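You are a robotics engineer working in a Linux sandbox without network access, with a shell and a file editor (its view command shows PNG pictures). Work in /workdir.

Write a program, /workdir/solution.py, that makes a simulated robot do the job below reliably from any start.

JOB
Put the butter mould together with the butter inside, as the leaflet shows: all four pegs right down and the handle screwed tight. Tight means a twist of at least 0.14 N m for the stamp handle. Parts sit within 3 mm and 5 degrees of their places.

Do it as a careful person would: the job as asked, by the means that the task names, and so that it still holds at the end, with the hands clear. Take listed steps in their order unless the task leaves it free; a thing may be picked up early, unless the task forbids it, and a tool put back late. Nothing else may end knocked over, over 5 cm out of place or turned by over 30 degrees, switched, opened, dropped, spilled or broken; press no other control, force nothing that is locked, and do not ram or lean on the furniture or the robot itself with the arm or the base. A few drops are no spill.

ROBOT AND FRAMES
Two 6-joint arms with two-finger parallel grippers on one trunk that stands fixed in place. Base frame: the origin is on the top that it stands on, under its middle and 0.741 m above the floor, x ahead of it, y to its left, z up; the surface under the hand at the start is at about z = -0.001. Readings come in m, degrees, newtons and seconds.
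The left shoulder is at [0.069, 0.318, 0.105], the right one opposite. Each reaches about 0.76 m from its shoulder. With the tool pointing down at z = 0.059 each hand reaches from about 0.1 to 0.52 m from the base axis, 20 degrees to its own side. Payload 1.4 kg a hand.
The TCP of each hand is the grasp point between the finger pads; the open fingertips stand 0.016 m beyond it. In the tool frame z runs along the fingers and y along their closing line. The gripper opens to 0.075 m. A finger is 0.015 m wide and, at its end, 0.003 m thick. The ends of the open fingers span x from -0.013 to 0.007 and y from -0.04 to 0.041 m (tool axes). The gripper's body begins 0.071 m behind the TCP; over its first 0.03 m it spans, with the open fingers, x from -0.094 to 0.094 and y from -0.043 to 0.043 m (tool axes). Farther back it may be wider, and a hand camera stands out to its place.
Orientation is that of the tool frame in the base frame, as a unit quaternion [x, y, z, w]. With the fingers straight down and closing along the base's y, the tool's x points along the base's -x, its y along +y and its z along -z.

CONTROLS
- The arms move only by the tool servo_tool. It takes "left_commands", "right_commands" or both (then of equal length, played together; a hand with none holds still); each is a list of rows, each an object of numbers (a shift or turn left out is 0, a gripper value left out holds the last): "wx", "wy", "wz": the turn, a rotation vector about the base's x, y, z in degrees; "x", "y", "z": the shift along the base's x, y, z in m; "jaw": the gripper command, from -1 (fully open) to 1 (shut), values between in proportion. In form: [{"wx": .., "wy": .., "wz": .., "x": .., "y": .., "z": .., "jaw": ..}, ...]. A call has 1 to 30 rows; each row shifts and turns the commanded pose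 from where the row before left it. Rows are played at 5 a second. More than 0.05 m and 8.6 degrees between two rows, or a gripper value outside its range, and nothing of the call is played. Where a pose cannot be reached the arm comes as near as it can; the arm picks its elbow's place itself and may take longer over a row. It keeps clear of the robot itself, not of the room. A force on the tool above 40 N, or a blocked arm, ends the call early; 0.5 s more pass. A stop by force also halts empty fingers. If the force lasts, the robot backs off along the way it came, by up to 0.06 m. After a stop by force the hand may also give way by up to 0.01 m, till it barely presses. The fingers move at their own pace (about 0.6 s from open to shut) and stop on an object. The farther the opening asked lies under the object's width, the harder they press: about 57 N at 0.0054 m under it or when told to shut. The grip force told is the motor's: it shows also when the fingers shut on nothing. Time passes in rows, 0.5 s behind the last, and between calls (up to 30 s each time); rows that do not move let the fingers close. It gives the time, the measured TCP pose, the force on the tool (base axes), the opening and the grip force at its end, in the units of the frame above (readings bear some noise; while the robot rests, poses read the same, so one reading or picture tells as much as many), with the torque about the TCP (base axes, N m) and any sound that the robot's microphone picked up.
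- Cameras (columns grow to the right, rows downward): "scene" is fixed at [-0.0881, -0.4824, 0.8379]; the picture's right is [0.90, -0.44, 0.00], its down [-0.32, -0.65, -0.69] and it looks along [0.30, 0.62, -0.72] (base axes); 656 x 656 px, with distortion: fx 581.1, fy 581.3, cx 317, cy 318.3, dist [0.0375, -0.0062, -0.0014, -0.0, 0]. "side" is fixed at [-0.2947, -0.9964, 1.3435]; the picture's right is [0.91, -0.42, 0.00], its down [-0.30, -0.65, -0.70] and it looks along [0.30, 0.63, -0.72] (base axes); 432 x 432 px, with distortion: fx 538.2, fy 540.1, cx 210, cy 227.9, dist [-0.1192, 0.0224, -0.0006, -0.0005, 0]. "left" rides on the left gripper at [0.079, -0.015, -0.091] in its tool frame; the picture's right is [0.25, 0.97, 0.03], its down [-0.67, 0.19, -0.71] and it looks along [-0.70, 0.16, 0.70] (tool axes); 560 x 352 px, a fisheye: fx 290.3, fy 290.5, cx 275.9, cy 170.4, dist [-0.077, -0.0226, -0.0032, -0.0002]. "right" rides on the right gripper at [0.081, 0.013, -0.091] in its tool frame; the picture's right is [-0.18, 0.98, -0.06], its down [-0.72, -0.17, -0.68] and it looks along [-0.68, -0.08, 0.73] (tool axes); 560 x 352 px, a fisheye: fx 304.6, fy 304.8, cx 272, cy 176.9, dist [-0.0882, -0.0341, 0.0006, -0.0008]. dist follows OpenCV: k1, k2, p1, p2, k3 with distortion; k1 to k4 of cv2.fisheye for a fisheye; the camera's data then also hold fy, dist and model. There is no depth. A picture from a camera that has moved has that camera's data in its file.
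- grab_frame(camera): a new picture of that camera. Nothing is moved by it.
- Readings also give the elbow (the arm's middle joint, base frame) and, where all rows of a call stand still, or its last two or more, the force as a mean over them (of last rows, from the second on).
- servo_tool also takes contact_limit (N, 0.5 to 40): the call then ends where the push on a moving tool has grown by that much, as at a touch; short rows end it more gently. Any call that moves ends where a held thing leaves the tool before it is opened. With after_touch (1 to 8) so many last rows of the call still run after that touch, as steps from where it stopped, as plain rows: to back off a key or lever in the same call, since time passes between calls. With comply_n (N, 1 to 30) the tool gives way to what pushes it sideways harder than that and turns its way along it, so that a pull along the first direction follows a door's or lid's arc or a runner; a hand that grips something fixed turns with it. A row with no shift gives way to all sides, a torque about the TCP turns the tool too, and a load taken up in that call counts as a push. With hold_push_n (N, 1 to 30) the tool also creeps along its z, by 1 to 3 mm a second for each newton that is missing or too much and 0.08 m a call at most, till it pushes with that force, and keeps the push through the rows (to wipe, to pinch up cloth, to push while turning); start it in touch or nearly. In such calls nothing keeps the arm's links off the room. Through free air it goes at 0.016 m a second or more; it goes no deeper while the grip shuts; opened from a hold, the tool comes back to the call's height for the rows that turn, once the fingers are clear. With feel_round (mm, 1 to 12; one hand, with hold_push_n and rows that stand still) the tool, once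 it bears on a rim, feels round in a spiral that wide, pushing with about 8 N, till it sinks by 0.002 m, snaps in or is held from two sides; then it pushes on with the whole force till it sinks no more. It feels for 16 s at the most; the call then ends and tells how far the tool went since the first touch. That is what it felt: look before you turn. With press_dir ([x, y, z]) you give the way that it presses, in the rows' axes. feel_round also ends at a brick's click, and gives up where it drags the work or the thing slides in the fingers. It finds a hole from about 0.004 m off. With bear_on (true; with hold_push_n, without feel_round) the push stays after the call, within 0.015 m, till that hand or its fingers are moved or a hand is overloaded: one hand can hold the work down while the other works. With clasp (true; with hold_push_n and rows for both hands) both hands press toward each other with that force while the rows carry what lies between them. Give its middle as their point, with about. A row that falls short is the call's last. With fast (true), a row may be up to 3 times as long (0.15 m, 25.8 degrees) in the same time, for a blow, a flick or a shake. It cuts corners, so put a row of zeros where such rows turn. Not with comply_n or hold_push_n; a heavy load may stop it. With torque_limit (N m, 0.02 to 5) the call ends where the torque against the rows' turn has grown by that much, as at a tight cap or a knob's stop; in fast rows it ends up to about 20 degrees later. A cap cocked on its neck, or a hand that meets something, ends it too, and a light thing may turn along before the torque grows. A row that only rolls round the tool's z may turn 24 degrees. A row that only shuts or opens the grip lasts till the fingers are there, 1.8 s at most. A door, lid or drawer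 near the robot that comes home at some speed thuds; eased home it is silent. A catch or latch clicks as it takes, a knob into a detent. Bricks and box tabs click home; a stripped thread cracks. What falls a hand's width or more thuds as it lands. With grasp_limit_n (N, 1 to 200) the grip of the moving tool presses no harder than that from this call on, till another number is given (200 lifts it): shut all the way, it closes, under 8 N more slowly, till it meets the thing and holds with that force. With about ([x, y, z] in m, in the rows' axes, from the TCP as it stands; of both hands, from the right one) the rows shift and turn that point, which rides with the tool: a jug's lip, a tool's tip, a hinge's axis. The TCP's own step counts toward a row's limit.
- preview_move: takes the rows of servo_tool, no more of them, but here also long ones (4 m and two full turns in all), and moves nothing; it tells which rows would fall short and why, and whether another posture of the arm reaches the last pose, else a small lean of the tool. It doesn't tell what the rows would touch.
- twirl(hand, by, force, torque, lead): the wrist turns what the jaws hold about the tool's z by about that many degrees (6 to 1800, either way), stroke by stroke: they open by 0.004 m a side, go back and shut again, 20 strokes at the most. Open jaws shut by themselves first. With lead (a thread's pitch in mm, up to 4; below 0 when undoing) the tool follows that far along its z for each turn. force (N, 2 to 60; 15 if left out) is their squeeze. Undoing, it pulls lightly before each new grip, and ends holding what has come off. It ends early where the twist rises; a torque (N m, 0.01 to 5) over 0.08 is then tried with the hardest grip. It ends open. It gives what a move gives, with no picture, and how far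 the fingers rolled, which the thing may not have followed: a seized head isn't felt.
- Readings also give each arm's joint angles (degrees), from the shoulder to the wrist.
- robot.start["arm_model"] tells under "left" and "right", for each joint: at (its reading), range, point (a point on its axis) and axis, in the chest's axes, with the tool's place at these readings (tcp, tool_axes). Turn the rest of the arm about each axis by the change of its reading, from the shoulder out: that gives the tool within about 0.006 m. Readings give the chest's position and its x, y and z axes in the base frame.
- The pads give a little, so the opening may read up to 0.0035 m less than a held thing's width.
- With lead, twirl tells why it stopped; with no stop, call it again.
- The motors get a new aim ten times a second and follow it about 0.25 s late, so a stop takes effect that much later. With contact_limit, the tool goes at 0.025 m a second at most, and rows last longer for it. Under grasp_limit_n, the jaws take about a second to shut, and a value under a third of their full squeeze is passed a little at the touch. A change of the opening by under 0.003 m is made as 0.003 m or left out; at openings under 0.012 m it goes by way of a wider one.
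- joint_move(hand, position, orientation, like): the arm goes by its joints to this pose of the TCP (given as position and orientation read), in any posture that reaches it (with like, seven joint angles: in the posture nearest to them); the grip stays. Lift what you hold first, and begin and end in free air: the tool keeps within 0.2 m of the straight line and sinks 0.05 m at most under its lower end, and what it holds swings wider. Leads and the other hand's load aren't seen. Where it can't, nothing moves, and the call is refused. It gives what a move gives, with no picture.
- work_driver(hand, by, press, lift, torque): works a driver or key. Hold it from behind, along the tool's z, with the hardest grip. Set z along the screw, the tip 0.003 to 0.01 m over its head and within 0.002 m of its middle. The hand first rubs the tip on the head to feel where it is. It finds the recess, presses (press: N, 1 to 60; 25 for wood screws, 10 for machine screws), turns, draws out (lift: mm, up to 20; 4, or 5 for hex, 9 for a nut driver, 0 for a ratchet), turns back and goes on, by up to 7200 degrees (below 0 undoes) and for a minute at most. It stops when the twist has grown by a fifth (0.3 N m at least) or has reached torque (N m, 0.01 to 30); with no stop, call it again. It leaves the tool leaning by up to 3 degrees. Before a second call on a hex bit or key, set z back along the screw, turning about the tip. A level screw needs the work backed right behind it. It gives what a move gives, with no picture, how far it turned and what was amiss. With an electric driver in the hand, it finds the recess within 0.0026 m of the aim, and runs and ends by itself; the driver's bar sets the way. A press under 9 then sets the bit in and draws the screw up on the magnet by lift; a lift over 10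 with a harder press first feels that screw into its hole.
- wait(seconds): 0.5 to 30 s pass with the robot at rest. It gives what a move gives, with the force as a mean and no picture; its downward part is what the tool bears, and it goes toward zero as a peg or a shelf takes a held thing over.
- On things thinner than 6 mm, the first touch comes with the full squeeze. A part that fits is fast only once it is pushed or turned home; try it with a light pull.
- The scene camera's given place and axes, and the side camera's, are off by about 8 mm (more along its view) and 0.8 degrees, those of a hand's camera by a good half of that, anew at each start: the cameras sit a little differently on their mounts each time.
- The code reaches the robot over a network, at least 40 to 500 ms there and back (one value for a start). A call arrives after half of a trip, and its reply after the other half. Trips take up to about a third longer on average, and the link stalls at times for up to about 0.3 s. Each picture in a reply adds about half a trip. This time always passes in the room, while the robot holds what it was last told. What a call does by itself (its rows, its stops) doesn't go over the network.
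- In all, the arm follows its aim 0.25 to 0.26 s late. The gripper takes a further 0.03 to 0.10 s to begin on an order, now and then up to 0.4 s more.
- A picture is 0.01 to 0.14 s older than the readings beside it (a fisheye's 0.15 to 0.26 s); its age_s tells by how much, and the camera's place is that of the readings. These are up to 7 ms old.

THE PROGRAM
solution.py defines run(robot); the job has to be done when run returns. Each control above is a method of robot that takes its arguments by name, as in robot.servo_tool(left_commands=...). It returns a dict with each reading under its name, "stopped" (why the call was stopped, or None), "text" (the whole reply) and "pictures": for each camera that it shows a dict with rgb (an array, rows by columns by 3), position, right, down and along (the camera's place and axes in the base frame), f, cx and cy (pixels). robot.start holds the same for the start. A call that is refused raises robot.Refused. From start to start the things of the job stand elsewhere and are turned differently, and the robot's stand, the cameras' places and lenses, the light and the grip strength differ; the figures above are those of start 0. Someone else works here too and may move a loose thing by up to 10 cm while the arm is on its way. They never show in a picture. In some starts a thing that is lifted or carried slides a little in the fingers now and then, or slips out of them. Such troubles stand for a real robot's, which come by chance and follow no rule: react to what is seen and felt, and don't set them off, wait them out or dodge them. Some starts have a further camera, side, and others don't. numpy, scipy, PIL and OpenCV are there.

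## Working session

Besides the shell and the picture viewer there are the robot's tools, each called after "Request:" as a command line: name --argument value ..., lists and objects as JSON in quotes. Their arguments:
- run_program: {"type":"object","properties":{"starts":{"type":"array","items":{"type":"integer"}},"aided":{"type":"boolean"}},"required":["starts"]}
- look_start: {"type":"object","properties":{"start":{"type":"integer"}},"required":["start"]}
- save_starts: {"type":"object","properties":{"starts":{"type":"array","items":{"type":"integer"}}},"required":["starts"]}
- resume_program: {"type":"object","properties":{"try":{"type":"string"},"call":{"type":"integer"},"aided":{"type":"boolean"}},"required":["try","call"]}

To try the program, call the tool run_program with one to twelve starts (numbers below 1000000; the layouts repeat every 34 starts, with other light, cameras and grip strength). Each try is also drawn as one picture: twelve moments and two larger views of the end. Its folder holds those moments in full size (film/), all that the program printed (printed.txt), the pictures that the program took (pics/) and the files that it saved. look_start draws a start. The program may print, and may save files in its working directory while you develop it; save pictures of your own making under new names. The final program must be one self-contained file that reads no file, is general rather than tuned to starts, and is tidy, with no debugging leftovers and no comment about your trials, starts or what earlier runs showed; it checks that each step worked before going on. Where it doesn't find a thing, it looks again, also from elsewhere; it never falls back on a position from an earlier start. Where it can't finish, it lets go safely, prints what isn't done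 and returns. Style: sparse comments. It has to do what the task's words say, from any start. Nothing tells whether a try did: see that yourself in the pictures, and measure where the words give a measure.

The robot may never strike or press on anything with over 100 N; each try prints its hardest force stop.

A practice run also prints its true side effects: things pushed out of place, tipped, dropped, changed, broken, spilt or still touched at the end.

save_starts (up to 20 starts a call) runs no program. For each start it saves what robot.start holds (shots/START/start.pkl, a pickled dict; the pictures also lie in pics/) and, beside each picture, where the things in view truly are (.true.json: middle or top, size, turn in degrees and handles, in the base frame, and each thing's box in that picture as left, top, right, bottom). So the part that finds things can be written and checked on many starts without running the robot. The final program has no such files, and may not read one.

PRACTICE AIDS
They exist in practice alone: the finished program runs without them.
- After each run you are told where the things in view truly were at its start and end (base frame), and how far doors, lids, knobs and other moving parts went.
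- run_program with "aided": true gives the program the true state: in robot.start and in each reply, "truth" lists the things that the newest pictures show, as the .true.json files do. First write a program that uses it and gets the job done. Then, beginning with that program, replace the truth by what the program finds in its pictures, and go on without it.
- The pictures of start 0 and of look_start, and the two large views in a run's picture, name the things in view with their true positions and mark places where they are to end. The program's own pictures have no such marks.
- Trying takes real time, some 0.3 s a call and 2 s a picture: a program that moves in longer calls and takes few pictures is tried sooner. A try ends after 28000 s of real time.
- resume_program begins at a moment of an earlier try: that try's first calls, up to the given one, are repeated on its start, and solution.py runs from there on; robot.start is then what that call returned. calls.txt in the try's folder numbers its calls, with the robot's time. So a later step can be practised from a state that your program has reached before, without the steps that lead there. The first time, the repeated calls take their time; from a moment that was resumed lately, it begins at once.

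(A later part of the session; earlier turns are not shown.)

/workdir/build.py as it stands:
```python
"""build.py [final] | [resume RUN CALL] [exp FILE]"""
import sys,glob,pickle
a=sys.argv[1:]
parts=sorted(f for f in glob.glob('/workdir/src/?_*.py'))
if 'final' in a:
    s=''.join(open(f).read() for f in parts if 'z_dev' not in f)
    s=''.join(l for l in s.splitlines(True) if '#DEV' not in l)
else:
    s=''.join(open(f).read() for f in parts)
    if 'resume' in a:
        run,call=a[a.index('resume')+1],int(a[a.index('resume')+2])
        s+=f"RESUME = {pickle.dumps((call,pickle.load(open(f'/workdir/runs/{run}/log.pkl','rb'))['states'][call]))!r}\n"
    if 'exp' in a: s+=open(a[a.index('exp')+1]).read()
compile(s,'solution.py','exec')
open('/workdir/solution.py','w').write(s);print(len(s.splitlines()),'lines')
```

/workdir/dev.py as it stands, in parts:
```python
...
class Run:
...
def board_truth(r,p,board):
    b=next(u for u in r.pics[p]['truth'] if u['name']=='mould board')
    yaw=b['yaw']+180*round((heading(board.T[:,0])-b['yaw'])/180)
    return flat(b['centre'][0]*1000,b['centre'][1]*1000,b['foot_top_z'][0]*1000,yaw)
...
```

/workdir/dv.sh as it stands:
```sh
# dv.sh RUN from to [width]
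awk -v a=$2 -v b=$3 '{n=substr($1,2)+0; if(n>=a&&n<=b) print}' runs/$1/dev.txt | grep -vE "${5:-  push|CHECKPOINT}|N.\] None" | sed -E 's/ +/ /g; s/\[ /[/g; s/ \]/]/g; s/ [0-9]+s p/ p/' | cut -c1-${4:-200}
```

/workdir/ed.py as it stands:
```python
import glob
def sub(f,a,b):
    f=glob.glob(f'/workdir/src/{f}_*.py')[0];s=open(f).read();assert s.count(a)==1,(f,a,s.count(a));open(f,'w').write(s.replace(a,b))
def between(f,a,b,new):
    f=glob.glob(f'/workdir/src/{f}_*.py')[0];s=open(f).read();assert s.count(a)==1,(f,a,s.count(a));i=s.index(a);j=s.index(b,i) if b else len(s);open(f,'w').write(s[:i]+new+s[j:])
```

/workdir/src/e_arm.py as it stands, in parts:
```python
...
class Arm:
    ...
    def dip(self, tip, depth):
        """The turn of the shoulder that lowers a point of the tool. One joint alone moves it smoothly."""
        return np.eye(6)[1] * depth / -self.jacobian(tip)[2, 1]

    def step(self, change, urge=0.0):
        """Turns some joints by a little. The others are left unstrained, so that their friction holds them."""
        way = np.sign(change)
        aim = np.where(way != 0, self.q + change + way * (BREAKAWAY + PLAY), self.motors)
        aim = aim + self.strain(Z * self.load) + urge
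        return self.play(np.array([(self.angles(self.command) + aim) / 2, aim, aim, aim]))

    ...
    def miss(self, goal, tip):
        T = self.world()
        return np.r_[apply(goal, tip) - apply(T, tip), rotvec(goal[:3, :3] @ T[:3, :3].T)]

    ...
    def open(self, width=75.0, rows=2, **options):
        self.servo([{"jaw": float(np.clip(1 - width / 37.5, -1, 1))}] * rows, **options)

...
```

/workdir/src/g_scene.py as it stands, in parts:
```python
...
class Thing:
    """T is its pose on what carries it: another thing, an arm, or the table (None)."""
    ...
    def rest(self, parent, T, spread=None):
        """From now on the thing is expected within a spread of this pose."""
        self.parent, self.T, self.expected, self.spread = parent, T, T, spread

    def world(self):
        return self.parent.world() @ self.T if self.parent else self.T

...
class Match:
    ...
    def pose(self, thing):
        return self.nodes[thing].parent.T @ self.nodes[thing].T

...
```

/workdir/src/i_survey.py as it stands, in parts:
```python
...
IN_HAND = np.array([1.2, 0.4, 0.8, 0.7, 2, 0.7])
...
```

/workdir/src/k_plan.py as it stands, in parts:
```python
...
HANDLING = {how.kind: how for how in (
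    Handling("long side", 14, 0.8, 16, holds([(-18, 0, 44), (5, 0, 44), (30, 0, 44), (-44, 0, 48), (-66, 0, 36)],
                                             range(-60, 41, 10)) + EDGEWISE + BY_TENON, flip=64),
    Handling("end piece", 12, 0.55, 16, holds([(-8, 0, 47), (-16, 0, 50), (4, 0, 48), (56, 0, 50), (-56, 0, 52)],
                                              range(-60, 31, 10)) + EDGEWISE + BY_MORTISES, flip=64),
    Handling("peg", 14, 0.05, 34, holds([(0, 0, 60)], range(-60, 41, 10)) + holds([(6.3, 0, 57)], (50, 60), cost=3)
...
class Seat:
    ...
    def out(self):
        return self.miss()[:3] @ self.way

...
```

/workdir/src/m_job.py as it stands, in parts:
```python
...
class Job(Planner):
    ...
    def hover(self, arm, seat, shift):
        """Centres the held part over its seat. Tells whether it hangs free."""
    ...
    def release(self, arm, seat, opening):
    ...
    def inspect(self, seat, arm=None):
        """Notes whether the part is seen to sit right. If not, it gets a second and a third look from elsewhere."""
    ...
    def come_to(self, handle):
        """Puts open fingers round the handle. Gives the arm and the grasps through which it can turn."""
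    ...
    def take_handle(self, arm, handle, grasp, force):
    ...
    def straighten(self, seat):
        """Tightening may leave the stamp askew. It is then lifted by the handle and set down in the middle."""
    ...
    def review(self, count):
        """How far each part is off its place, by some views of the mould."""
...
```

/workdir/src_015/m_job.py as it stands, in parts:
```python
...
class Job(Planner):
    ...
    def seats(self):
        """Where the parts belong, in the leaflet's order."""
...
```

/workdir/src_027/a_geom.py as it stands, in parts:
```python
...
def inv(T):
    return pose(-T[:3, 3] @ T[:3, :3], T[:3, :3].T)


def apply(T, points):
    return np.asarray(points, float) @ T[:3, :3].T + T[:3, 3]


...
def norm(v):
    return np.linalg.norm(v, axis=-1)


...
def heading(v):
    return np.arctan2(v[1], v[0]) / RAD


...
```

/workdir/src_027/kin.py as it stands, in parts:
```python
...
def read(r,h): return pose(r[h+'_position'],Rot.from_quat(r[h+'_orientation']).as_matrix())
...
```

Request:
run_program --starts '[26,27,29,30,32,25,0,11]' --aided true

```text
start 26: the program ran to its end; ended at 1667 s after 804 calls; force stops 0; side effects: none; picture: runs/029_start26/film.png
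truly, at the start (base frame, m): mould board middle [0.281, 0.042, 0.013], turned 99.0 degrees; long side middle [0.319, 0.354, 0.04], turned 129.0 degrees; long side middle [0.36, 0.386, 0.04], turned 129.0 degrees; end piece middle [0.238, 0.289, 0.04], turned 129.0 degrees; end piece middle [0.279, 0.321, 0.04], turned 129.0 degrees; peg middle [0.147, -0.143, 0.038], turned 159.0 degrees; peg middle [0.146, -0.189, 0.038], turned -164.0 degrees; peg middle [0.145, -0.235, 0.038], turned -57.0 degrees; peg middle [0.144, -0.281, 0.038], turned -42.0 degrees; butter block middle [0.396, -0.198, 0.028], turned 23.0 degrees; butter stamp middle [0.494, -0.045, 0.014], turned -47.0 degrees; stamp handle middle [0.432, 0.137, 0.014], turned -91.0 degrees; butter tile middle [0.364, -0.247, 0.002], turned -93.0 degrees; slotted holder middle [0.299, 0.337, 0.009], turned -51.0 degrees; peg holder middle [0.146, -0.212, 0.016], turned -91.0 degrees; leaflet middle [0.685, 0.111, 0.131], turned -87.0 degrees
truly, at the end (base frame, m): mould board middle [0.281, 0.041, 0.013], turned 99.0 degrees; long side middle [0.244, 0.035, 0.05], turned 99.0 degrees; long side middle [0.316, 0.047, 0.05], turned 99.0 degrees; end piece middle [0.27, 0.102, 0.05], turned -171.0 degrees; end piece middle [0.29, -0.02, 0.05], turned -172.0 degrees; peg middle [0.305, 0.122, 0.066], turned 80.0 degrees; peg middle [0.233, 0.11, 0.066], turned 83.0 degrees; peg middle [0.328, -0.029, 0.066], turned 50.0 degrees; peg middle [0.256, -0.04, 0.066], turned 85.0 degrees; butter block middle [0.281, 0.041, 0.05], turned 96.0 degrees; butter stamp middle [0.28, 0.042, 0.088], turned -81.0 degrees; stamp handle middle [0.28, 0.042, 0.114], turned 173.0 degrees; slotted holder middle [0.299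, 0.337, 0.009], turned -51.0 degrees; peg holder middle [0.178, -0.196, 0.016], turned -91.0 degrees
The mould is together and the handle is tight.

start 27: the program ran to its end; ended at 2125 s after 1040 calls; force stops 0; side effects: none; picture: runs/029_start27/film.png
truly, at the start (base frame, m): mould board middle [0.283, -0.109, 0.006], turned -121.0 degrees; long side middle [0.353, 0.175, 0.033], turned 62.0 degrees; long side middle [0.399, 0.15, 0.033], turned 62.0 degrees; end piece middle [0.262, 0.225, 0.033], turned 62.0 degrees; end piece middle [0.308, 0.2, 0.033], turned -117.0 degrees; peg middle [0.171, -0.328, 0.031], turned 117.0 degrees; peg middle [0.189, -0.37, 0.031], turned 70.0 degrees; peg middle [0.207, -0.413, 0.031], turned -139.0 degrees; peg middle [0.224, -0.455, 0.031], turned 170.0 degrees; butter block middle [0.506, -0.437, 0.013], turned 100.0 degrees; butter stamp middle [0.466, -0.203, 0.007], turned 90.0 degrees; stamp handle middle [0.484, -0.042, 0.007], turned -2.0 degrees; slotted holder middle [0.331, 0.187, 0.002], turned -118.0 degrees; peg holder middle [0.198, -0.392, 0.009], turned -67.0 degrees; butter tile middle [0.394, -0.347, -0.005], turned -63.0 degrees; stoneware jar middle [0.731, 0.374, 0.052], turned -124.0 degrees
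truly, at the end (base frame, m): mould board middle [0.283, -0.109, 0.006], turned -121.0 degrees; long side middle [0.314, -0.129, 0.043], turned 59.0 degrees; long side middle [0.251, -0.092, 0.043], turned -121.0 degrees; end piece middle [0.315, -0.057, 0.043], turned -31.0 degrees; end piece middle [0.252, -0.163, 0.043], turned -30.0 degrees; peg middle [0.213, -0.157, 0.059], turned -106.0 degrees; peg middle [0.275, -0.194, 0.059], turned -136.0 degrees; peg middle [0.29, -0.026, 0.059], turned 48.0 degrees; peg middle [0.353, -0.063, 0.059], turned -121.0 degrees; butter block middle [0.286, -0.109, 0.043], turned -121.0 degrees; butter stamp middle [0.282, -0.11, 0.081], turned -120.0 degrees; stamp handle middle [0.282, -0.11, 0.107], turned 173.0 degrees; peg holder middle [0.198, -0.392, 0.009], turned -68.0 degrees; butter tile middle [0.394, -0.347, -0.005], turned -63.0 degrees; slotted holder middle [0.331, 0.187, 0.002], turned -119.0 degrees
The mould is together and the handle is tight.

start 29: the program ran to its end; ended at 1338 s after 607 calls; force stops 0; side effects: none; picture: runs/029_start29/film.png
truly, at the start (base frame, m): mould board middle [0.283, 0.444, 0.009], turned 113.0 degrees; long side middle [0.605, 0.341, 0.036], turned -129.0 degrees; long side middle [0.646, 0.309, 0.036], turned 52.0 degrees; end piece middle [0.522, 0.404, 0.036], turned 52.0 degrees; end piece middle [0.564, 0.372, 0.036], turned 52.0 degrees; peg middle [0.193, 0.187, 0.034], turned 131.0 degrees; peg middle [0.157, 0.157, 0.034], turned -148.0 degrees; peg middle [0.122, 0.127, 0.034], turned 104.0 degrees; peg middle [0.087, 0.098, 0.034], turned -178.0 degrees; butter block middle [0.357, -0.009, 0.016], turned -76.0 degrees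; butter stamp middle [0.371, 0.137, 0.01], turned 143.0 degrees; stamp handle middle [0.475, 0.177, 0.009], turned -23.0 degrees; leaflet middle [0.64, -0.015, 0.126], turned -138.0 degrees; butter tile middle [0.234, 0.081, -0.002], turned -136.0 degrees
truly, at the end (base frame, m): mould board middle [0.283, 0.444, 0.009], turned 113.0 degrees; long side middle [0.249, 0.43, 0.046], turned -68.0 degrees; long side middle [0.317, 0.457, 0.046], turned 112.0 degrees; end piece middle [0.26, 0.502, 0.046], turned 22.0 degrees; end piece middle [0.307, 0.387, 0.046], turned 22.0 degrees; peg middle [0.288, 0.528, 0.062], turned 23.0 degrees; peg middle [0.221, 0.501, 0.062], turned 163.0 degrees; peg middle [0.278, 0.36, 0.062], turned -123.0 degrees; peg middle [0.345, 0.387, 0.062], turned -17.0 degrees; butter block middle [0.285, 0.443, 0.046], turned -67.0 degrees; butter stamp middle [0.282, 0.444, 0.084], turned 113.0 degrees; stamp handle middle [0.282, 0.444, 0.109], turned -79.0 degrees
The mould is together and the handle is tight.

start 30: the program ran to its end; ended at 1539 s after 708 calls; force stops 0; side effects: none; picture: runs/029_start30/film.png
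truly, at the start (base frame, m): mould board middle [0.365, -0.2, 0.005], turned -45.0 degrees; long side middle [0.251, 0.061, 0.032], turned 89.0 degrees; long side middle [0.303, 0.061, 0.032], turned 89.0 degrees; end piece middle [0.147, 0.062, 0.032], turned 89.0 degrees; end piece middle [0.199, 0.062, 0.032], turned 89.0 degrees; peg middle [0.43, -0.401, 0.03], turned 94.0 degrees; peg middle [0.473, -0.419, 0.03], turned -160.0 degrees; peg middle [0.515, -0.437, 0.03], turned 123.0 degrees; peg middle [0.557, -0.454, 0.03], turned -76.0 degrees; butter block middle [0.536, -0.62, 0.012], turned -118.0 degrees; butter stamp middle [0.536, -0.136, 0.006], turned -68.0 degrees; stamp handle middle [0.476, -0.004, 0.006], turned 83.0 degrees; lid middle [0.317, 0.394, 0.116], turned -7.0 degrees; stoneware jar middle [0.317, 0.394, 0.051], turned -7.0 degrees; peg holder middle [0.494, -0.428, 0.008], turned -23.0 degrees; slotted holder middle [0.225, 0.062, 0.001], turned -91.0 degrees
truly, at the end (base frame, m): mould board middle [0.365, -0.2, 0.005], turned -45.0 degrees; long side middle [0.34, -0.225, 0.042], turned -45.0 degrees; long side middle [0.391, -0.174, 0.042], turned -45.0 degrees; end piece middle [0.409, -0.243, 0.042], turned 45.0 degrees; end piece middle [0.321, -0.157, 0.042], turned 45.0 degrees; peg middle [0.394, -0.278, 0.058], turned 132.0 degrees; peg middle [0.337, -0.121, 0.058], turned -92.0 degrees; peg middle [0.445, -0.227, 0.058], turned -83.0 degrees; peg middle [0.286, -0.172, 0.058], turned -96.0 degrees; butter block middle [0.365, -0.201, 0.042], turned -46.0 degrees; butter stamp middle [0.365, -0.201, 0.08], turned -44.0 degrees; stamp handle middle [0.365, -0.201, 0.106], turned 120.0 degrees; lid middle [0.317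, 0.394, 0.116], turned -7.0 degrees; stoneware jar middle [0.317, 0.394, 0.051], turned -7.0 degrees
The mould is together and the handle is tight.

start 32: the program ran to its end; ended at 1534 s after 651 calls; force stops 0; side effects: none; picture: runs/029_start32/film.png
truly, at the start (base frame, m): mould board middle [0.229, 0.196, 0.007], turned -98.0 degrees; long side middle [0.28, 0.51, 0.034], turned 79.0 degrees; long side middle [0.331, 0.5, 0.034], turned 79.0 degrees; end piece middle [0.178, 0.529, 0.034], turned 79.0 degrees; end piece middle [0.229, 0.519, 0.034], turned 79.0 degrees; peg middle [0.21, 0.001, 0.032], turned -155.0 degrees; peg middle [0.219, -0.044, 0.032], turned -28.0 degrees; peg middle [0.229, -0.089, 0.032], turned -174.0 degrees; peg middle [0.238, -0.134, 0.032], turned 74.0 degrees; butter block middle [0.342, -0.109, 0.022], turned -147.0 degrees; butter stamp middle [0.509, -0.021, 0.008], turned -176.0 degrees; stamp handle middle [0.419, 0.246, 0.008], turned 161.0 degrees; butter tile middle [0.357, -0.053, -0.004], turned -102.0 degrees; slotted holder middle [0.254, 0.514, 0.003], turned -101.0 degrees; peg holder middle [0.224, -0.067, 0.01], turned -78.0 degrees; leaflet middle [0.713, 0.072, 0.124], turned -102.0 degrees
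truly, at the end (base frame, m): mould board middle [0.229, 0.196, 0.007], turned -98.0 degrees; long side middle [0.193, 0.2, 0.044], turned -99.0 degrees; long side middle [0.265, 0.189, 0.044], turned -99.0 degrees; end piece middle [0.239, 0.257, 0.044], turned -9.0 degrees; end piece middle [0.22, 0.134, 0.044], turned -9.0 degrees; peg middle [0.253, 0.114, 0.06], turned 35.0 degrees; peg middle [0.182, 0.125, 0.06], turned 40.0 degrees; peg middle [0.205, 0.275, 0.06], turned -167.0 degrees; peg middle [0.276, 0.265, 0.06], turned -67.0 degrees; butter block middle [0.228, 0.195, 0.044], turned -97.0 degrees; butter stamp middle [0.229, 0.193, 0.082], turned -101.0 degrees; stamp handle middle [0.229, 0.193, 0.107], turned 154.0 degrees; slotted holder middle [0.254, 0.514, 0.003], turned -101.0 degrees; peg holder middle [0.224, -0.067, 0.01], turned -78.0 degrees; butter tile middle [0.357, -0.053, -0.004], turned -102.0 degrees
The mould is together and the handle is tight.

start 25: the program ran to its end; ended at 2342 s after 1007 calls; force stops 0; side effects: none; picture: runs/029_start25/film.png
truly, at the start (base frame, m): mould board middle [0.364, 0.216, 0.012], turned -149.0 degrees; long side middle [0.531, 0.44, 0.039], turned 40.0 degrees; long side middle [0.564, 0.4, 0.039], turned 40.0 degrees; end piece middle [0.463, 0.519, 0.039], turned 40.0 degrees; end piece middle [0.497, 0.479, 0.039], turned 40.0 degrees; peg middle [0.198, 0.063, 0.037], turned 141.0 degrees; peg middle [0.164, 0.032, 0.037], turned -53.0 degrees; peg middle [0.13, 0.001, 0.037], turned -166.0 degrees; peg middle [0.096, -0.03, 0.037], turned 88.0 degrees; butter block middle [0.64, 0.211, 0.019], turned 153.0 degrees; butter stamp middle [0.385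, -0.06, 0.021], turned 45.0 degrees; stamp handle middle [0.468, 0.056, 0.013], turned -114.0 degrees; butter tile middle [0.379, -0.055, 0.001], turned -114.0 degrees; leaflet middle [0.68, -0.112, 0.13], turned -142.0 degrees; slotted holder middle [0.514, 0.46, 0.008], turned -140.0 degrees; peg holder middle [0.147, 0.017, 0.015], turned -138.0 degrees
truly, at the end (base frame, m): mould board middle [0.365, 0.217, 0.012], turned -149.0 degrees; long side middle [0.386, 0.186, 0.049], turned 31.0 degrees; long side middle [0.347, 0.249, 0.049], turned 31.0 degrees; end piece middle [0.419, 0.25, 0.049], turned -58.0 degrees; end piece middle [0.313, 0.185, 0.049], turned -59.0 degrees; peg middle [0.412, 0.288, 0.065], turned 134.0 degrees; peg middle [0.451, 0.226, 0.065], turned -70.0 degrees; peg middle [0.321, 0.147, 0.065], turned -22.0 degrees; peg middle [0.282, 0.209, 0.065], turned -131.0 degrees; butter block middle [0.366, 0.218, 0.049], turned -147.0 degrees; butter stamp middle [0.366, 0.217, 0.087], turned 32.0 degrees; stamp handle middle [0.366, 0.217, 0.113], turned -127.0 degrees
The mould is together and the handle is tight.

start 0: the program ran to its end; ended at 1405 s after 664 calls; force stops 0; side effects: none; picture: runs/029_start0/film.png
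truly, at the start (base frame, m): mould board middle [0.268, 0.194, 0.014], turned -89.0 degrees; long side middle [0.319, 0.52, 0.041], turned 111.0 degrees; long side middle [0.367, 0.538, 0.041], turned 111.0 degrees; end piece middle [0.221, 0.483, 0.041], turned 111.0 degrees; end piece middle [0.27, 0.501, 0.041], turned 111.0 degrees; peg middle [0.206, 0.018, 0.039], turned -68.0 degrees; peg middle [0.205, -0.028, 0.039], turned 38.0 degrees; peg middle [0.204, -0.074, 0.039], turned -95.0 degrees; peg middle [0.203, -0.12, 0.039], turned 65.0 degrees; butter block middle [0.036, -0.106, 0.021], turned -159.0 degrees; butter stamp middle [0.42, 0.095, 0.015], turned -37.0 degrees; stamp handle middle [0.417, 0.309, 0.015], turned -112.0 degrees; slotted holder middle [0.294, 0.511, 0.01], turned -69.0 degrees; butter tile middle [0.363, -0.056, 0.003], turned -106.0 degrees; peg holder middle [0.205, -0.051, 0.017], turned -91.0 degrees; leaflet middle [0.652, 0.075, 0.132], turned -93.0 degrees
truly, at the end (base frame, m): mould board middle [0.268, 0.194, 0.014], turned -89.0 degrees; long side middle [0.305, 0.193, 0.051], turned -89.0 degrees; long side middle [0.232, 0.192, 0.051], turned -89.0 degrees; end piece middle [0.268, 0.256, 0.051], turned 1.0 degrees; end piece middle [0.269, 0.131, 0.051], turned 1.0 degrees; peg middle [0.306, 0.117, 0.067], turned 46.0 degrees; peg middle [0.233, 0.116, 0.067], turned -105.0 degrees; peg middle [0.304, 0.27, 0.067], turned 145.0 degrees; peg middle [0.231, 0.268, 0.067], turned 70.0 degrees; butter block middle [0.27, 0.191, 0.051], turned 90.0 degrees; butter stamp middle [0.269, 0.194, 0.089], turned -89.0 degrees; stamp handle middle [0.269, 0.194, 0.115], turned -165.0 degrees; slotted holder middle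 [0.294, 0.51, 0.01], turned -69.0 degrees; apple cider bottle middle [0.262, -0.81, 0.074], turned -93.0 degrees
The mould is together and the handle is tight.

start 11: the program ran to its end; ended at 1841 s after 689 calls; force stops 0; side effects: none; picture: runs/029_start11/film.png
truly, at the start (base frame, m): mould board middle [0.319, 0.12, 0.012], turned 178.0 degrees; long side middle [0.407, 0.454, 0.039], turned 77.0 degrees; long side middle [0.458, 0.442, 0.039], turned 77.0 degrees; end piece middle [0.306, 0.478, 0.039], turned 77.0 degrees; end piece middle [0.356, 0.466, 0.039], turned 77.0 degrees; peg middle [0.215, -0.051, 0.037], turned -21.0 degrees; peg middle [0.192, -0.09, 0.037], turned 68.0 degrees; peg middle [0.168, -0.129, 0.037], turned 127.0 degrees; peg middle [0.144, -0.169, 0.037], turned -122.0 degrees; butter block middle [0.372, -0.202, 0.019], turned -152.0 degrees; butter stamp middle [0.534, 0.377, 0.013], turned 78.0 degrees; stamp handle middle [0.356, 0.319, 0.013], turned 87.0 degrees; slotted holder middle [0.382, 0.46, 0.008], turned -103.0 degrees; butter tile middle [0.409, -0.065, 0.001], turned -148.0 degrees; peg holder middle [0.18, -0.11, 0.015], turned -121.0 degrees
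truly, at the end (base frame, m): mould board middle [0.319, 0.12, 0.012], turned 178.0 degrees; long side middle [0.319, 0.156, 0.049], turned -2.0 degrees; long side middle [0.317, 0.083, 0.049], turned -2.0 degrees; end piece middle [0.38, 0.119, 0.049], turned -92.0 degrees; end piece middle [0.256, 0.123, 0.049], turned -92.0 degrees; peg middle [0.393, 0.081, 0.065], turned -171.0 degrees; peg middle [0.241, 0.086, 0.065], turned 68.0 degrees; peg middle [0.243, 0.158, 0.065], turned 98.0 degrees; peg middle [0.395, 0.153, 0.065], turned 88.0 degrees; butter block middle [0.317, 0.12, 0.049], turned 178.0 degrees; butter stamp middle [0.319, 0.12, 0.087], turned 178.0 degrees; stamp handle middle [0.319, 0.12, 0.112], turned 138.0 degrees; slotted holder middle [0.382, 0.46, 0.008], turned -103.0 degrees; apple cider bottle middle [0.354, -0.821, 0.072], turned -90.0 degrees
The mould is together and the handle is tight.
```

```bash
cd /workdir && cp -r src src_029; for d in runs/029*; do echo "$d $(grep -c 'DROP slide' $d/dev.txt) $(grep VERDICT $d/dev.txt | sed 's/.*VERDICT//')"; grep -E "TROUBLE|LOST|thud|MEET|RESULT.*False" $d/dev.txt | sed -E 's/ +/ /g; s/ [0-9]+s p[0-9]+ m[0-9]+//' | cut -c1-44 | tr '\n' ';' | cut -c1-700; echo; done
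```

```text
runs/029_start0 6  side 1.7/0, side 1.5/0, piece 1.5/0, piece 2.0/0, peg 2.1/0, peg 1.8/0, peg 0.7/0, peg 1.4/0, block 3.6/1, stamp 1.0/0, handle 1.0/0

runs/029_start11 6  side 1.4/0, side 0.8/0, piece 1.1/0, piece 2.2/180, peg 0.4/0, peg 1.2/0, peg 2.2/0, peg 1.3/0, block 2.0/0, stamp 0.0/0, handle 1.0/0
[169] MEET [ -50.3 -4.2 61.9 -162.8 -33.5 24;[401] LOST butter;

runs/029_start25 6  side 2.1/0, side 1.1/0, piece 2.3/1, piece 0.6/0, peg 1.3/0, peg 2.8/0, peg 1.9/0, peg 0.9/0, block 1.4/2, stamp 1.0/1, handle 1.0/0
[411] TROUBLE the peg does not go into its p;[754] RESULT stamp False 0.78/132 [ 3.1 -0.9;

runs/029_start26 6  side 0.8/0, side 1.3/0, piece 1.6/0, piece 0.9/1, peg 0.7/0, peg 0.1/0, peg 1.5/0, peg 0.8/0, block 0.0/3, stamp 1.4/0, handle 1.4/0
[389] LOST peg;[398] LOST peg;[443] RESULT butter False 0.87/82 [ 2.4 -0.4;[460] SAYS servo_tool ['heard: thud', 'stopp;[460] LOST stamp;

runs/029_start27 6  side 1.2/0, side 2.0/0, piece 0.6/0, piece 1.8/1, peg 2.1/0, peg 1.4/0, peg 0.9/0, peg 0.4/0, block 3.0/0, stamp 1.4/1, handle 1.4/0
[233] RESULT end piece False 0.76/108 [-19.9;[237] RESULT end piece False 0.86/105 [-19.9;[239] RESULT end piece False 0.77/102 [-20.1;[417] TROUBLE the end piece does not go into;[670] LOST stamp;[740] SAYS servo_tool ['heard: thud'] None;[743] RESULT handle False 0.06/44 [-0.4 -2. ;[745] RESULT handle False 0.14/31 [-0.3 -1.3;[747] RESULT handle False 0.22/45 [-1.7 -5.8;[925] RESULT stamp False 0.86/75 [-3.5 -0.5 ;

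runs/029_start29 6  side 0.4/1, side 1.4/1, piece 2.0/1, piece 0.9/1, peg 0.8/0, peg 2.2/0, peg 0.8/0, peg 2.2/0, block 2.2/0, stamp 1.0/0, handle 1.4/0
[449] RESULT stamp False 0.74/121 [-2.6 -0.2;

runs/029_start30 6  side 1.3/0, side 0.1/0, piece 0.9/0, piece 0.9/0, peg 2.1/0, peg 0.6/0, peg 0.8/0, peg 0.6/0, block 1.0/1, stamp 1.0/1, handle 1.0/0
[423] LOST butter;

runs/029_start32 6  side 1.2/1, side 1.9/1, piece 1.6/1, piece 1.7/1, peg 2.7/0, peg 1.3/0, peg 2.1/0, peg 0.8/0, block 1.4/1, stamp 3.0/3, handle 3.2/0
[229] RESULT end piece False 0.87/116 [ 3.1 ;
```

```bash
cd /workdir && cat > t69.py <<'E'
import glob,re,sys,numpy as np
R=[]
for d in sorted(sum((glob.glob('runs/'+g) for g in sys.argv[1:]),[])):
    try: l=[l for l in open(d+'/dev.txt') if 'VERDICT' in l][0]
    except: continue
    v=[(k,float(a),int(b)) for k,a,b in re.findall(r'(\w+) ([\d.]+)/(\d+)',l)]
    if len(v)==11 and max(a for _,a,_ in v)<8:
        R.append([max(a for k,a,_ in v if k==kk) for kk in ('side','piece','peg','block','stamp','handle')])
        if max(R[-1])>2.9: print(d[5:],R[-1])
R=np.array(R);print(len(R),R.mean(0).round(1),np.percentile(R,90,axis=0).round(1))
E
python3 t69.py '02[2-9]_*'; n=$(grep -n "stroke" runs/029_start32/dev.txt | tail -1 | sed -E 's/^[0-9]+:\[([0-9]+).*/\1/'); sh dv.sh 029_start32 $n 700 170 "  push|CHECKPOINT|tighten|SAYS"; grep -n '"butter"\|"stamp"' src/b_shapes.py
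```

```text
028_start0 [0.9, 2.0, 1.5, 3.6, 1.0, 1.0]
029_start0 [1.7, 2.0, 2.1, 3.6, 1.0, 1.0]
029_start27 [2.0, 1.8, 2.1, 3.0, 1.4, 1.4]
029_start32 [1.9, 1.7, 2.7, 1.4, 3.0, 3.2]
34 [1.2 1.6 1.8 1.6 1.  1.2] [1.7 2.1 2.3 2.6 2.  2.2]
[611 p132 m939] stroke 9 False 0.17 -9.1 [-0.9 -0.1 74.] err [0.6 0.4 -0.9]
[620 p133 m940] look 0.86 slack [-0.1 0.4 -1.2 -0. 0.1 0.] | board 0.91/64 [-0.5 0.8 0. 0. -0. 0.4] | stamp 0.77/58 [0.3 -0.2 1.8 1.1 -0.9 1.1]
[620 p133 m940] RESULT stamp True 0.77/58 [-0.7 -0.3 1.8 1. -0.9 -1.4] true [-2. -0.3 90.] t0 err [-1.1 0.3 -1.9]
[622 p134 m941] look 0.84 slack [0.1 0.2 -0.3 0.4 0.2 0.2] | board 0.90/154 [-0.4 -0.3 0. 0. -0. 0.2] | peg 0.71/20 [0.2 0.2 -0.6 0.1 -0.1 -0.] | peg 0.71/17 [0.2 -0. -0.
[622 p134 m941] CREEP [-0.4 -0.5 -1.8 1.4] ['[', '-0.9'] ['[-0.1', '36.3'] ['[-62.8', '1.3'] ['[62.8', '-1.3']
[624 p135 m942] look 0.88 slack [0.2 0.2 -0.4 0.1 -0. 0.] | board 0.91/154 [0.3 -2. 0. 0. -0. 0.] | peg 0.61/14 [-0. -0.1 0.7 -0.4 -0. -0.] | peg 0.73/18 [-0.4 -0.2 -0.1 
[624 p135 m942] CREEP [-0.6 -0.7 -2.1 1.2] ['[', '-0.9'] ['[-0.1', '36.3'] ['[-62.8', '1.3'] ['[62.8', '-1.3']
[626 p136 m943] look 0.86 slack [-0.1 0.1 -0.8 0.2 0.1 0.] | board 0.92/88 [-0. 1.2 0. 0. -0. -0.] | peg 0.74/27 [-0.1 -0.1 -0.1 0.3 0.2 0.] | peg 0.77/27 [0.2 -0.1 1.1 0
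[626 p136 m943] CREEP [-0.7 -0.6 -2. 1.3] ['[', '-0.9'] ['[-0.1', '36.3'] ['[-62.8', '1.3'] ['[62.8', '-1.3']
[626 p136 m943] PLAN end piece left tilt -0 cost 4.3 direct
[628 p137 m944] look 0.89 slack [-0.1 -0. -0.4 0. 0.1 0.] | board 0.89/57 [-0.1 -1.8 0. 0. 0. -0.5]
[628 p137 m944] part 0.83/72 err [-1. 2.7 -0.1]
[630 p138 m945] look 0.87 slack [0. 0.5 -0.2 -0. 0.1 0.] | board 0.91/40 [0.5 0. 0. 0. 0. 0.]
[630 p138 m945] part 0.81/81 err [-0.9 2.4 -0.1]
[633 p138 m945] gripped 11.3 54.9 [0.2 1. -1. -0.1 -0.2 -0.1]
[636 p138 m945] pushed [-0.8 0.5 0.3 0.2 -0.2 -0.3]
[641 p139 m946] look 0.87 slack [0. -0. 0.2 0. -0. -0.] | board 0.88/45 [-0.4 0.6 -0. -0. 0. -0.1] | end piece 0.90/88 [-0.4 -1.2 -0.3 -1.1 -0.3 -0.1]
[641 p139 m946] RESULT end piece True 0.90/88 [-0.4 -0.3 -0.3 0.3 -1.1 -0.1] true [-62.6 0.3 52.] t0 err [-0.6 0.8 0.2]
[643 p140 m947] look 0.91 slack [-0.2 0.3 -0.8 0.1 0.2 0.] | board 0.93/96 [0.5 -0. 0. 0. -0. 0.7] | peg 0.87/26 [-0.1 -0.1 -0. 0.2 0.1 0.] | peg 0.75/12 [0. -0.1 1.2 -0.
[643 p140 m947] CREEP [-0.5 -0.5 -1.7 1.3] ['[', '-1.9'] ['[-1.', '36.2'] ['[-62.6', '0.3'] ['[61.8', '-1.4']
[645 p141 m948] look 0.87 slack [0. 0.4 -0.5 0.4 0.1 0.2] | board 0.93/99 [-2.1 1. -0. 0. -0. -0.5] | peg 0.71/24 [0.1 0. -0.2 0.1 -0.1 -0.] | peg 0.73/22 [-0. -0.2 -0.4 
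[645 p141 m948] CREEP [-0.3 -0.3 -1.5 1.5] ['[', '-1.9'] ['[-1.', '36.2'] ['[-62.6', '0.3'] ['[61.8', '-1.4']
[648 p142 m949] look 0.89 slack [-0.3 -0.3 -1.1 0.1 0.2 -0.1] | board 0.93/118 [1.5 -0.4 0. 0. 0. 0.] | peg 0.82/18 [0.1 0. 0.6 -0.1 0.1 -0.] | peg 0.83/19 [0. 0.1 0.1 -0
[648 p142 m949] CREEP [-0.5 -0.3 -1.5 1.8] ['[', '-1.9'] ['[-1.', '36.2'] ['[-62.6', '0.3'] ['[61.8', '-1.4']
[651 p143 m949] VERDICT side 1.2/1, side 1.9/1, piece 1.6/1, piece 1.7/1, peg 2.7/0, peg 1.3/0, peg 2.1/0, peg 0.8/0, block 1.4/1, stamp 3.0/3, handle 3.2/0
[651 p143 m949] END cpu 123
49:    "butter": Shape([pat(51.9, 26, 22, 5.5)]),
50:    "stamp": Shape([box(53.5, 27.8, (0.5, 14.7), "red"), lathe([(5.9, 14.7), (5.9, 27.3), (4.5, 31.8)], "pale")]),
```

```bash
cd /workdir && cat > t70.py <<'E'
from dev import *
import re
E=[]
for d in sorted(glob.glob('runs/02[2-9]_*')):
    try: L=open(d+'/dev.txt').read().split('\n')
    except: continue
    i=[i for i,l in enumerate(L) if '] stroke' in l]
    if not i: continue
    L=L[i[-1]:]
    ks=[int(re.search(r' m(\d+)\]',l).group(1)) for l in L if 'CREEP' in l][-3:]
    k0=[int(re.search(r' m(\d+)\]',l).group(1)) for l in L if '] look' in l][:1]
    if len(ks)<3: continue
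    r=Run(d[5:])
    def est(k,kind='stamp',nm='butter stamp'):
        m=r.matches[k];T=next(t[3] for t in m['things'] if t[0]==kind);b=Thing('board',next(t[3] for t in m['things'] if t[0]=='board'))
        try:
            B=board_truth(r,m['pic'],b);u=next(u for u in r.pics[m['pic']]['truth'] if u['name']==nm)
            return np.r_[T[:2,3],(heading(T[:,0])+90)%180-90,apply(inv(B),np.array(u['centre'])*1000)[:2],(u['yaw']-heading(B[:,0])+90)%180-90]
        except StopIteration: return np.r_[T[:2,3],(heading(T[:,0])+90)%180-90,[np.nan]*3]
    a=est(k0[0]);b=np.nanmedian([est(k) for k in ks],0);E.append((a,b))
    np.set_printoptions(precision=1)
    if norm(a[3:5])>1.8 or norm(b[3:5])>1.8: print(d[5:],a,b,sum('hovered' in l for l in L))
E=np.array(E);print(len(E),np.sqrt(np.nanmean((E[:,:,:3]-E[:,:,3:])**2,0)).round(2).tolist())
for j in range(2): 
    ok=np.isfinite(E[:,j]).all(1);print([np.polyfit(E[ok,j,3+c],E[ok,j,c],1)[0].round(2) for c in range(3)])
E
python3 t70.py 2>&1 | grep -v Warn | cut -c1-150; grep -E "PLAN butter|hover|RESULT butter" runs/029_start0/dev.txt runs/028_start0/dev.txt runs/022_start0/dev.txt -h | sed -E 's/ +/ /g; s/ [0-9]+s p[0-9]+ m[0-9]+//; s/\[ /[/g' | cut -c1-150
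```

```text
  a=est(k0[0]);b=np.nanmedian([est(k) for k in ks],0);E.append((a,b))
022_start0 [-3.  -1.2 -3.4 -2.   0.  -3. ] [ 0.3 -1.2  0.7  1.  -0.   1. ] 1
022_start14 [ 1.5 -0.2 -2.9  2.  -0.2 -2. ] [ 0.3 -0.7  0.2  1.  -0.1  1. ] 1
022_start17 [-2.5 -0.4 -2.5 -4.1 -0.1 -3. ] [-0.4  0.3  0.5 -1.   0.2  0. ] 1
022_start27 [-1.7  0.5 -2.  -2.7  0.7 -2. ] [ 0.7  0.1 -0.3  0.   0.   0. ] 1
022_start32 [ 1.1 -0.5 -2.9  2.1 -0.7 -3. ] [-0.7 -0.2  0.2 -0.1  1.   0. ] 1
022_start7 [ 2.2 -0.9 -0.8  3.2 -0.2 -2. ] [ 0.7  1.3 -0.2 -0.2  1.   0. ] 1
027_start16 [ 2.3 -2.3 -3.   3.  -1.1 -3. ] [-1.1 -0.8  0.3  0.   0.   0. ] 1
027_start17 [-2.7 -1.8 -3.1 -3.1 -0.4 -3. ] [-1.7 -1.  -0.6 -2.2 -0.6 -1. ] 1
027_start2 [ 2.1  0.5 -2.3  3.1 -0.6 -3. ] [ 1.1 -0.9 -1.8  1.1 -0.9 -1. ] 1
027_start20 [-2.2 -0.  -2.6 -3.1  0.7 -3. ] [-0.4  1.   0.2 -0.1  1.   1. ] 1
027_start23 [ 2.2 -0.2 -2.3  3.  -0.2 -2. ] [-0.1  0.1  0.4  0.   0.   1. ] 1
027_start7 [ 3.  -1.4 -1.2  4.1 -0.  -2. ] [-0.4  0.2  0.1 -1.5  1.7  1. ] 1
028_start0 [ 0.5 -0.5 -3.1  2.  -1.  -3. ] [ 0.5 -0.5 -0.1  1.  -0.   0. ] 2
028_start29 [ 1.6 -1.7 -3.   2.6  1.1 -3. ] [0.3 1.5 0.  0.8 1.8 0. ] 2
028_start3 [-1.6  1.3 -3.  -2.  -0.3 -3. ] [ 0.5 -1.1  0.1  0.2 -1.   0. ] 1
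028_start33 [-2.  -1.2 -2.8 -1.9  0.7 -2. ] [-0.2  0.6 -0.1  0.7  1.9  0. ] 1
029_start0 [-3.1 -0.6 -2.9 -5.  -0.9 -3. ] [-0.5 -1.5 -0.2 -0.  -1.   0. ] 1
029_start11 [-1.9 -0.8 -2.7 -2.   0.9 -3. ] [-0.1 -0.2 -0.3  0.   0.   0. ] 2
029_start25 [ 2.3 -0.  -2.5  3.6  0.2 -3. ] [ 0.6 -1.6  0.2  0.9 -0.5  1. ] 2
029_start26 [ 1.6 -1.9 -2.5  3.  -0.5 -3. ] [0.5 0.1 0.2 1.1 0.8 0. ] 3
029_start27 [-2.8 -0.4 -2.8 -4.8 -1.7 -3. ] [-0.9  1.   0.7 -1.4  0.3  1. ] 4
029_start30 [-1.3  0.5 -3.2 -2.1  0.7 -3. ] [-0.4  1.1  0.1 -0.7  0.7  1. ] 1
029_start32 [-0.7 -0.3 -1.4 -2.  -0.3 -3. ] [-2.5 -1.2 -2.2 -3.  -0.4 -3. ] 0
34 [[0.99, 1.14, 0.55], [0.54, 0.75, 0.47]]
[np.float64(0.67), np.float64(0.1), np.float64(0.7)]
[np.float64(0.64), np.float64(0.81), np.float64(0.85)]
[404] PLAN butter left tilt 10 cost 2.1 direct
[430] hover [-1.4 1.3 35.6 0.2 -0.2 0. ] true [-3. -1.9 86. ] t1 err [-1.6 -3.1 -1.6]
[433] hover [-1.5 -0.1 34.4 0.2 -0. -0.7] true [-2. -2. 85.] t1 err [-0.5 -1.8 -1.4]
[433] hovered [-1.5 -0.1 34.4 0.2 -0. -0.7]
[438] RESULT butter True 0.91/83 [-1. -2.2 0.9 0.3 -0.2 -1.2] true [-3. -1.9 52. ] t0 err [-2. 0.4 -0.9]
[616] hover [-1.9 0.3 2.7 -0.5 0.3 0.8] true [-2. 0. 92.] t0 err [-0.2 -0.4 -0.8]
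[620] hover [0.1 1.1 3.1 -0.6 -0.2 0.3] true [0. 0. 93.] t0 err [-0.1 -1.3 -0.2]
[622] hovered [-0.2 0.4 3.1 -0.7 -0.2 -0.1]
[554] PLAN butter left tilt -0 cost 2.4 direct
[576] hover [-1.1 -0.3 33.8 0.4 0.1 0.5] true [-1. -2. 84.] t2 err [0. -1.5 -1.8]
[576] hovered [-1.1 -0.3 33.8 0.4 0.1 0.5]
[581] RESULT butter True 0.94/90 [-0.9 -2.2 0.4 0.5 -0.1 -0.1] true [-2. -2. 52.] t0 err [-1.1 0.4 -0.4]
[864] hover [0.9 0.4 1.7 -0.3 0. 0.5] true [2. -0. 91.] t0 err [1.1 -0.5 -0.9]
[870] hover [-0.5 0.6 4.9 -0.8 0.7 -0.2] true [1. -0. 94.] t1 err [1.3 -0.8 -1.1]
[874] hovered [0.1 0.3 3. -0.5 0.4 -0.2]
[891] hover [0.1 -0.4 1.9 -0.3 0. -0.2] true [1. -1. 92.] t0 err [0.9 -0.7 -0.1]
[891] hovered [0.1 -0.4 1.9 -0.3 0. -0.2]
[385] PLAN butter left tilt 10 cost 2.3 direct
[408] hover [-1.3 -0.5 32.5 0.1 0.4 -0.1] true [-1.1 -3. 83. ] t2 err [0.1 -2.4 -1.5]
[410] hover [-1.4 -0.2 32.4 0.3 0.4 0.5] true [-2. -2. 83.] t2 err [-0.8 -1.7 -1.4]
[410] hovered [-1.4 -0.2 32.4 0.3 0.4 0.5]
[415] RESULT butter True 0.88/79 [-1. -1.9 0.6 0.6 -0.5 -0.1] true [-2. -2. 52.] t0 err [-0.8 0.1 -0.6]
[601] hover [-2.4 0.4 3.9 -0.5 0.1 0.2] true [-2. 0. 93.] t0 err [0.4 -0.5 -1.1]
[605] hover [0.6 -0.1 2.3 -0.9 -0.8 0.4] true [1. -0. 92.] t1 err [0.6 -0.2 -0.4]
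[605] hovered [0.6 -0.1 2.3 -0.9 -0.8 0.4]
```

```bash
cd /workdir && cat > e27.py <<'E'
from ed import *
between('m','    def straighten(self','    def review(self','''    def straighten(self, seat):
        """Tightening leaves the stamp askew. It is lifted by the handle and set down in the middle."""
        stamp, handle = seat.part, self.seats[-1].part
        self.inspect(seat)
        for _ in range(4):
            arm, stroke = self.come_to(handle)
            self.take_handle(arm, handle, stroke[len(stroke) // 2], 40)
            T = inv(arm.world()) @ stamp.world()
            stamp.rest(arm, pose(-Y * T[1, 3]) @ T, 1.5 * IN_HAND)
            arm.held, arm.load = stamp, HANDLING["stamp"].weight
            with contextlib.suppress(Lost):
                self.hover(arm, seat, 3 * Z)
                arm.step(arm.dip(stamp.T[:3, 3], seat.out()))
            self.release(arm, seat, 48)
            self.inspect(seat)
            if seat.filled and norm(seat.miss()[:2]) < 1.5 and abs(seat.miss()[5]) < 2.8:
                break
        return True

''')
E
python3 e27.py; cat > t71.py <<'E'
import glob,re,numpy as np
np.set_printoptions(precision=1,suppress=True,linewidth=170)
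f=lambda p,l:np.array([float(x) for x in re.search(p+r' \[([^\]]*)\]',l).group(1).split()])
R=[]
for d in sorted(glob.glob('runs/02[2-9]_*')+glob.glob('runs/03*')):
    try: L=open(d+'/dev.txt').read().split('\n')
    except: continue
    i=[i for i,l in enumerate(L) if 'RESULT butter' in l and 'true' in l]
    if not i: continue
    h=[l for l in L[:i[0]] if '] hover ' in l and 'true' in l];g=[l for l in L[:i[0]] if '] hovered' in l];p=[l for l in L[:i[0]] if 'PLAN butter' in l][-1]
    if not h: continue
    m,e,t,s=f('hovered',g[-1]),f('err',h[-1]),f('true',L[i[0]]),f(r'/\d+',L[i[0]])
    k=np.sign(m[0]);R.append(np.r_[m[:2]*k,e[:2]*k,t[:2]*k,s[:2]*k,'left' in p,float(re.search(r'tilt (\S+)',p).group(1))])
R=np.array(R);print(len(R));print('hovered  err  true  seen');print(R.mean(0));print(R.std(0))
for h in (0,1): print(h,(R[:,8]==h).sum(),R[R[:,8]==h].mean(0),R[R[:,8]==h].std(0))
for t in np.unique(R[:,9]): print(t,(R[:,9]==t).sum(),R[R[:,9]==t].mean(0)[:6])
print(np.sort(np.hypot(R[:,4],R[:,5]))[-10:])
E
python3 t71.py
```

```text
41
hovered  err  true  seen
[ 1.3 -0.  -1.1  0.1 -0.2  0.1  0.4  0.5  0.8 13.2]
[0.6 0.4 2.3 0.9 2.  1.3 0.9 1.1 0.4 6.8]
0 8 [ 1.6 -0.  -2.2 -0.2 -1.5 -0.7  0.6 -0.2  0.  13.8] [1.2 0.8 4.2 0.9 3.3 1.9 1.1 1.3 0.  4.8]
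1 33 [ 1.3 -0.  -0.8  0.2  0.1  0.3  0.3  0.7  1.  13. ] [0.3 0.3 1.3 0.9 1.4 1.1 0.8 1.  0.  7.2]
-0.0 1 [1.1 0.3 0.  1.5 2.  2. ]
10.0 30 [ 1.4 -0.1 -0.7  0.1  0.1 -0. ]
20.0 6 [ 1.2  0.4 -2.1  0.  -1.5  0.5]
30.0 4 [ 1.6  0.1 -2.9  0.1 -1.8  0.2]
[ 2.2  2.3  2.3  2.3  2.8  2.8  3.2  3.6  3.6 10.6]
```

```bash
cd /workdir && python3 build.py && cat > sum.sh <<'E'
for d in runs/$1; do echo "${d#runs/} $(grep VERDICT $d/dev.txt | sed -E 's/.*VERDICT//; s/(side|piece|peg|block|stamp|handle) //g')"; grep -E "TROUBLE|LOST|thud|MEET|NUDGE|RESULT.*False|TAKEN|Traceback|passed its|leant|struck" $d/dev.txt | sed -E 's/ +/ /g; s/ [0-9]+s p[0-9]+ m[0-9]+//; s/SAYS servo_tool//' | cut -c1-${2:-52} | tr '\n' ';' | cut -c1-${3:-600}; echo; done | grep -v '^$'
E
```

```text
2452 lines
```

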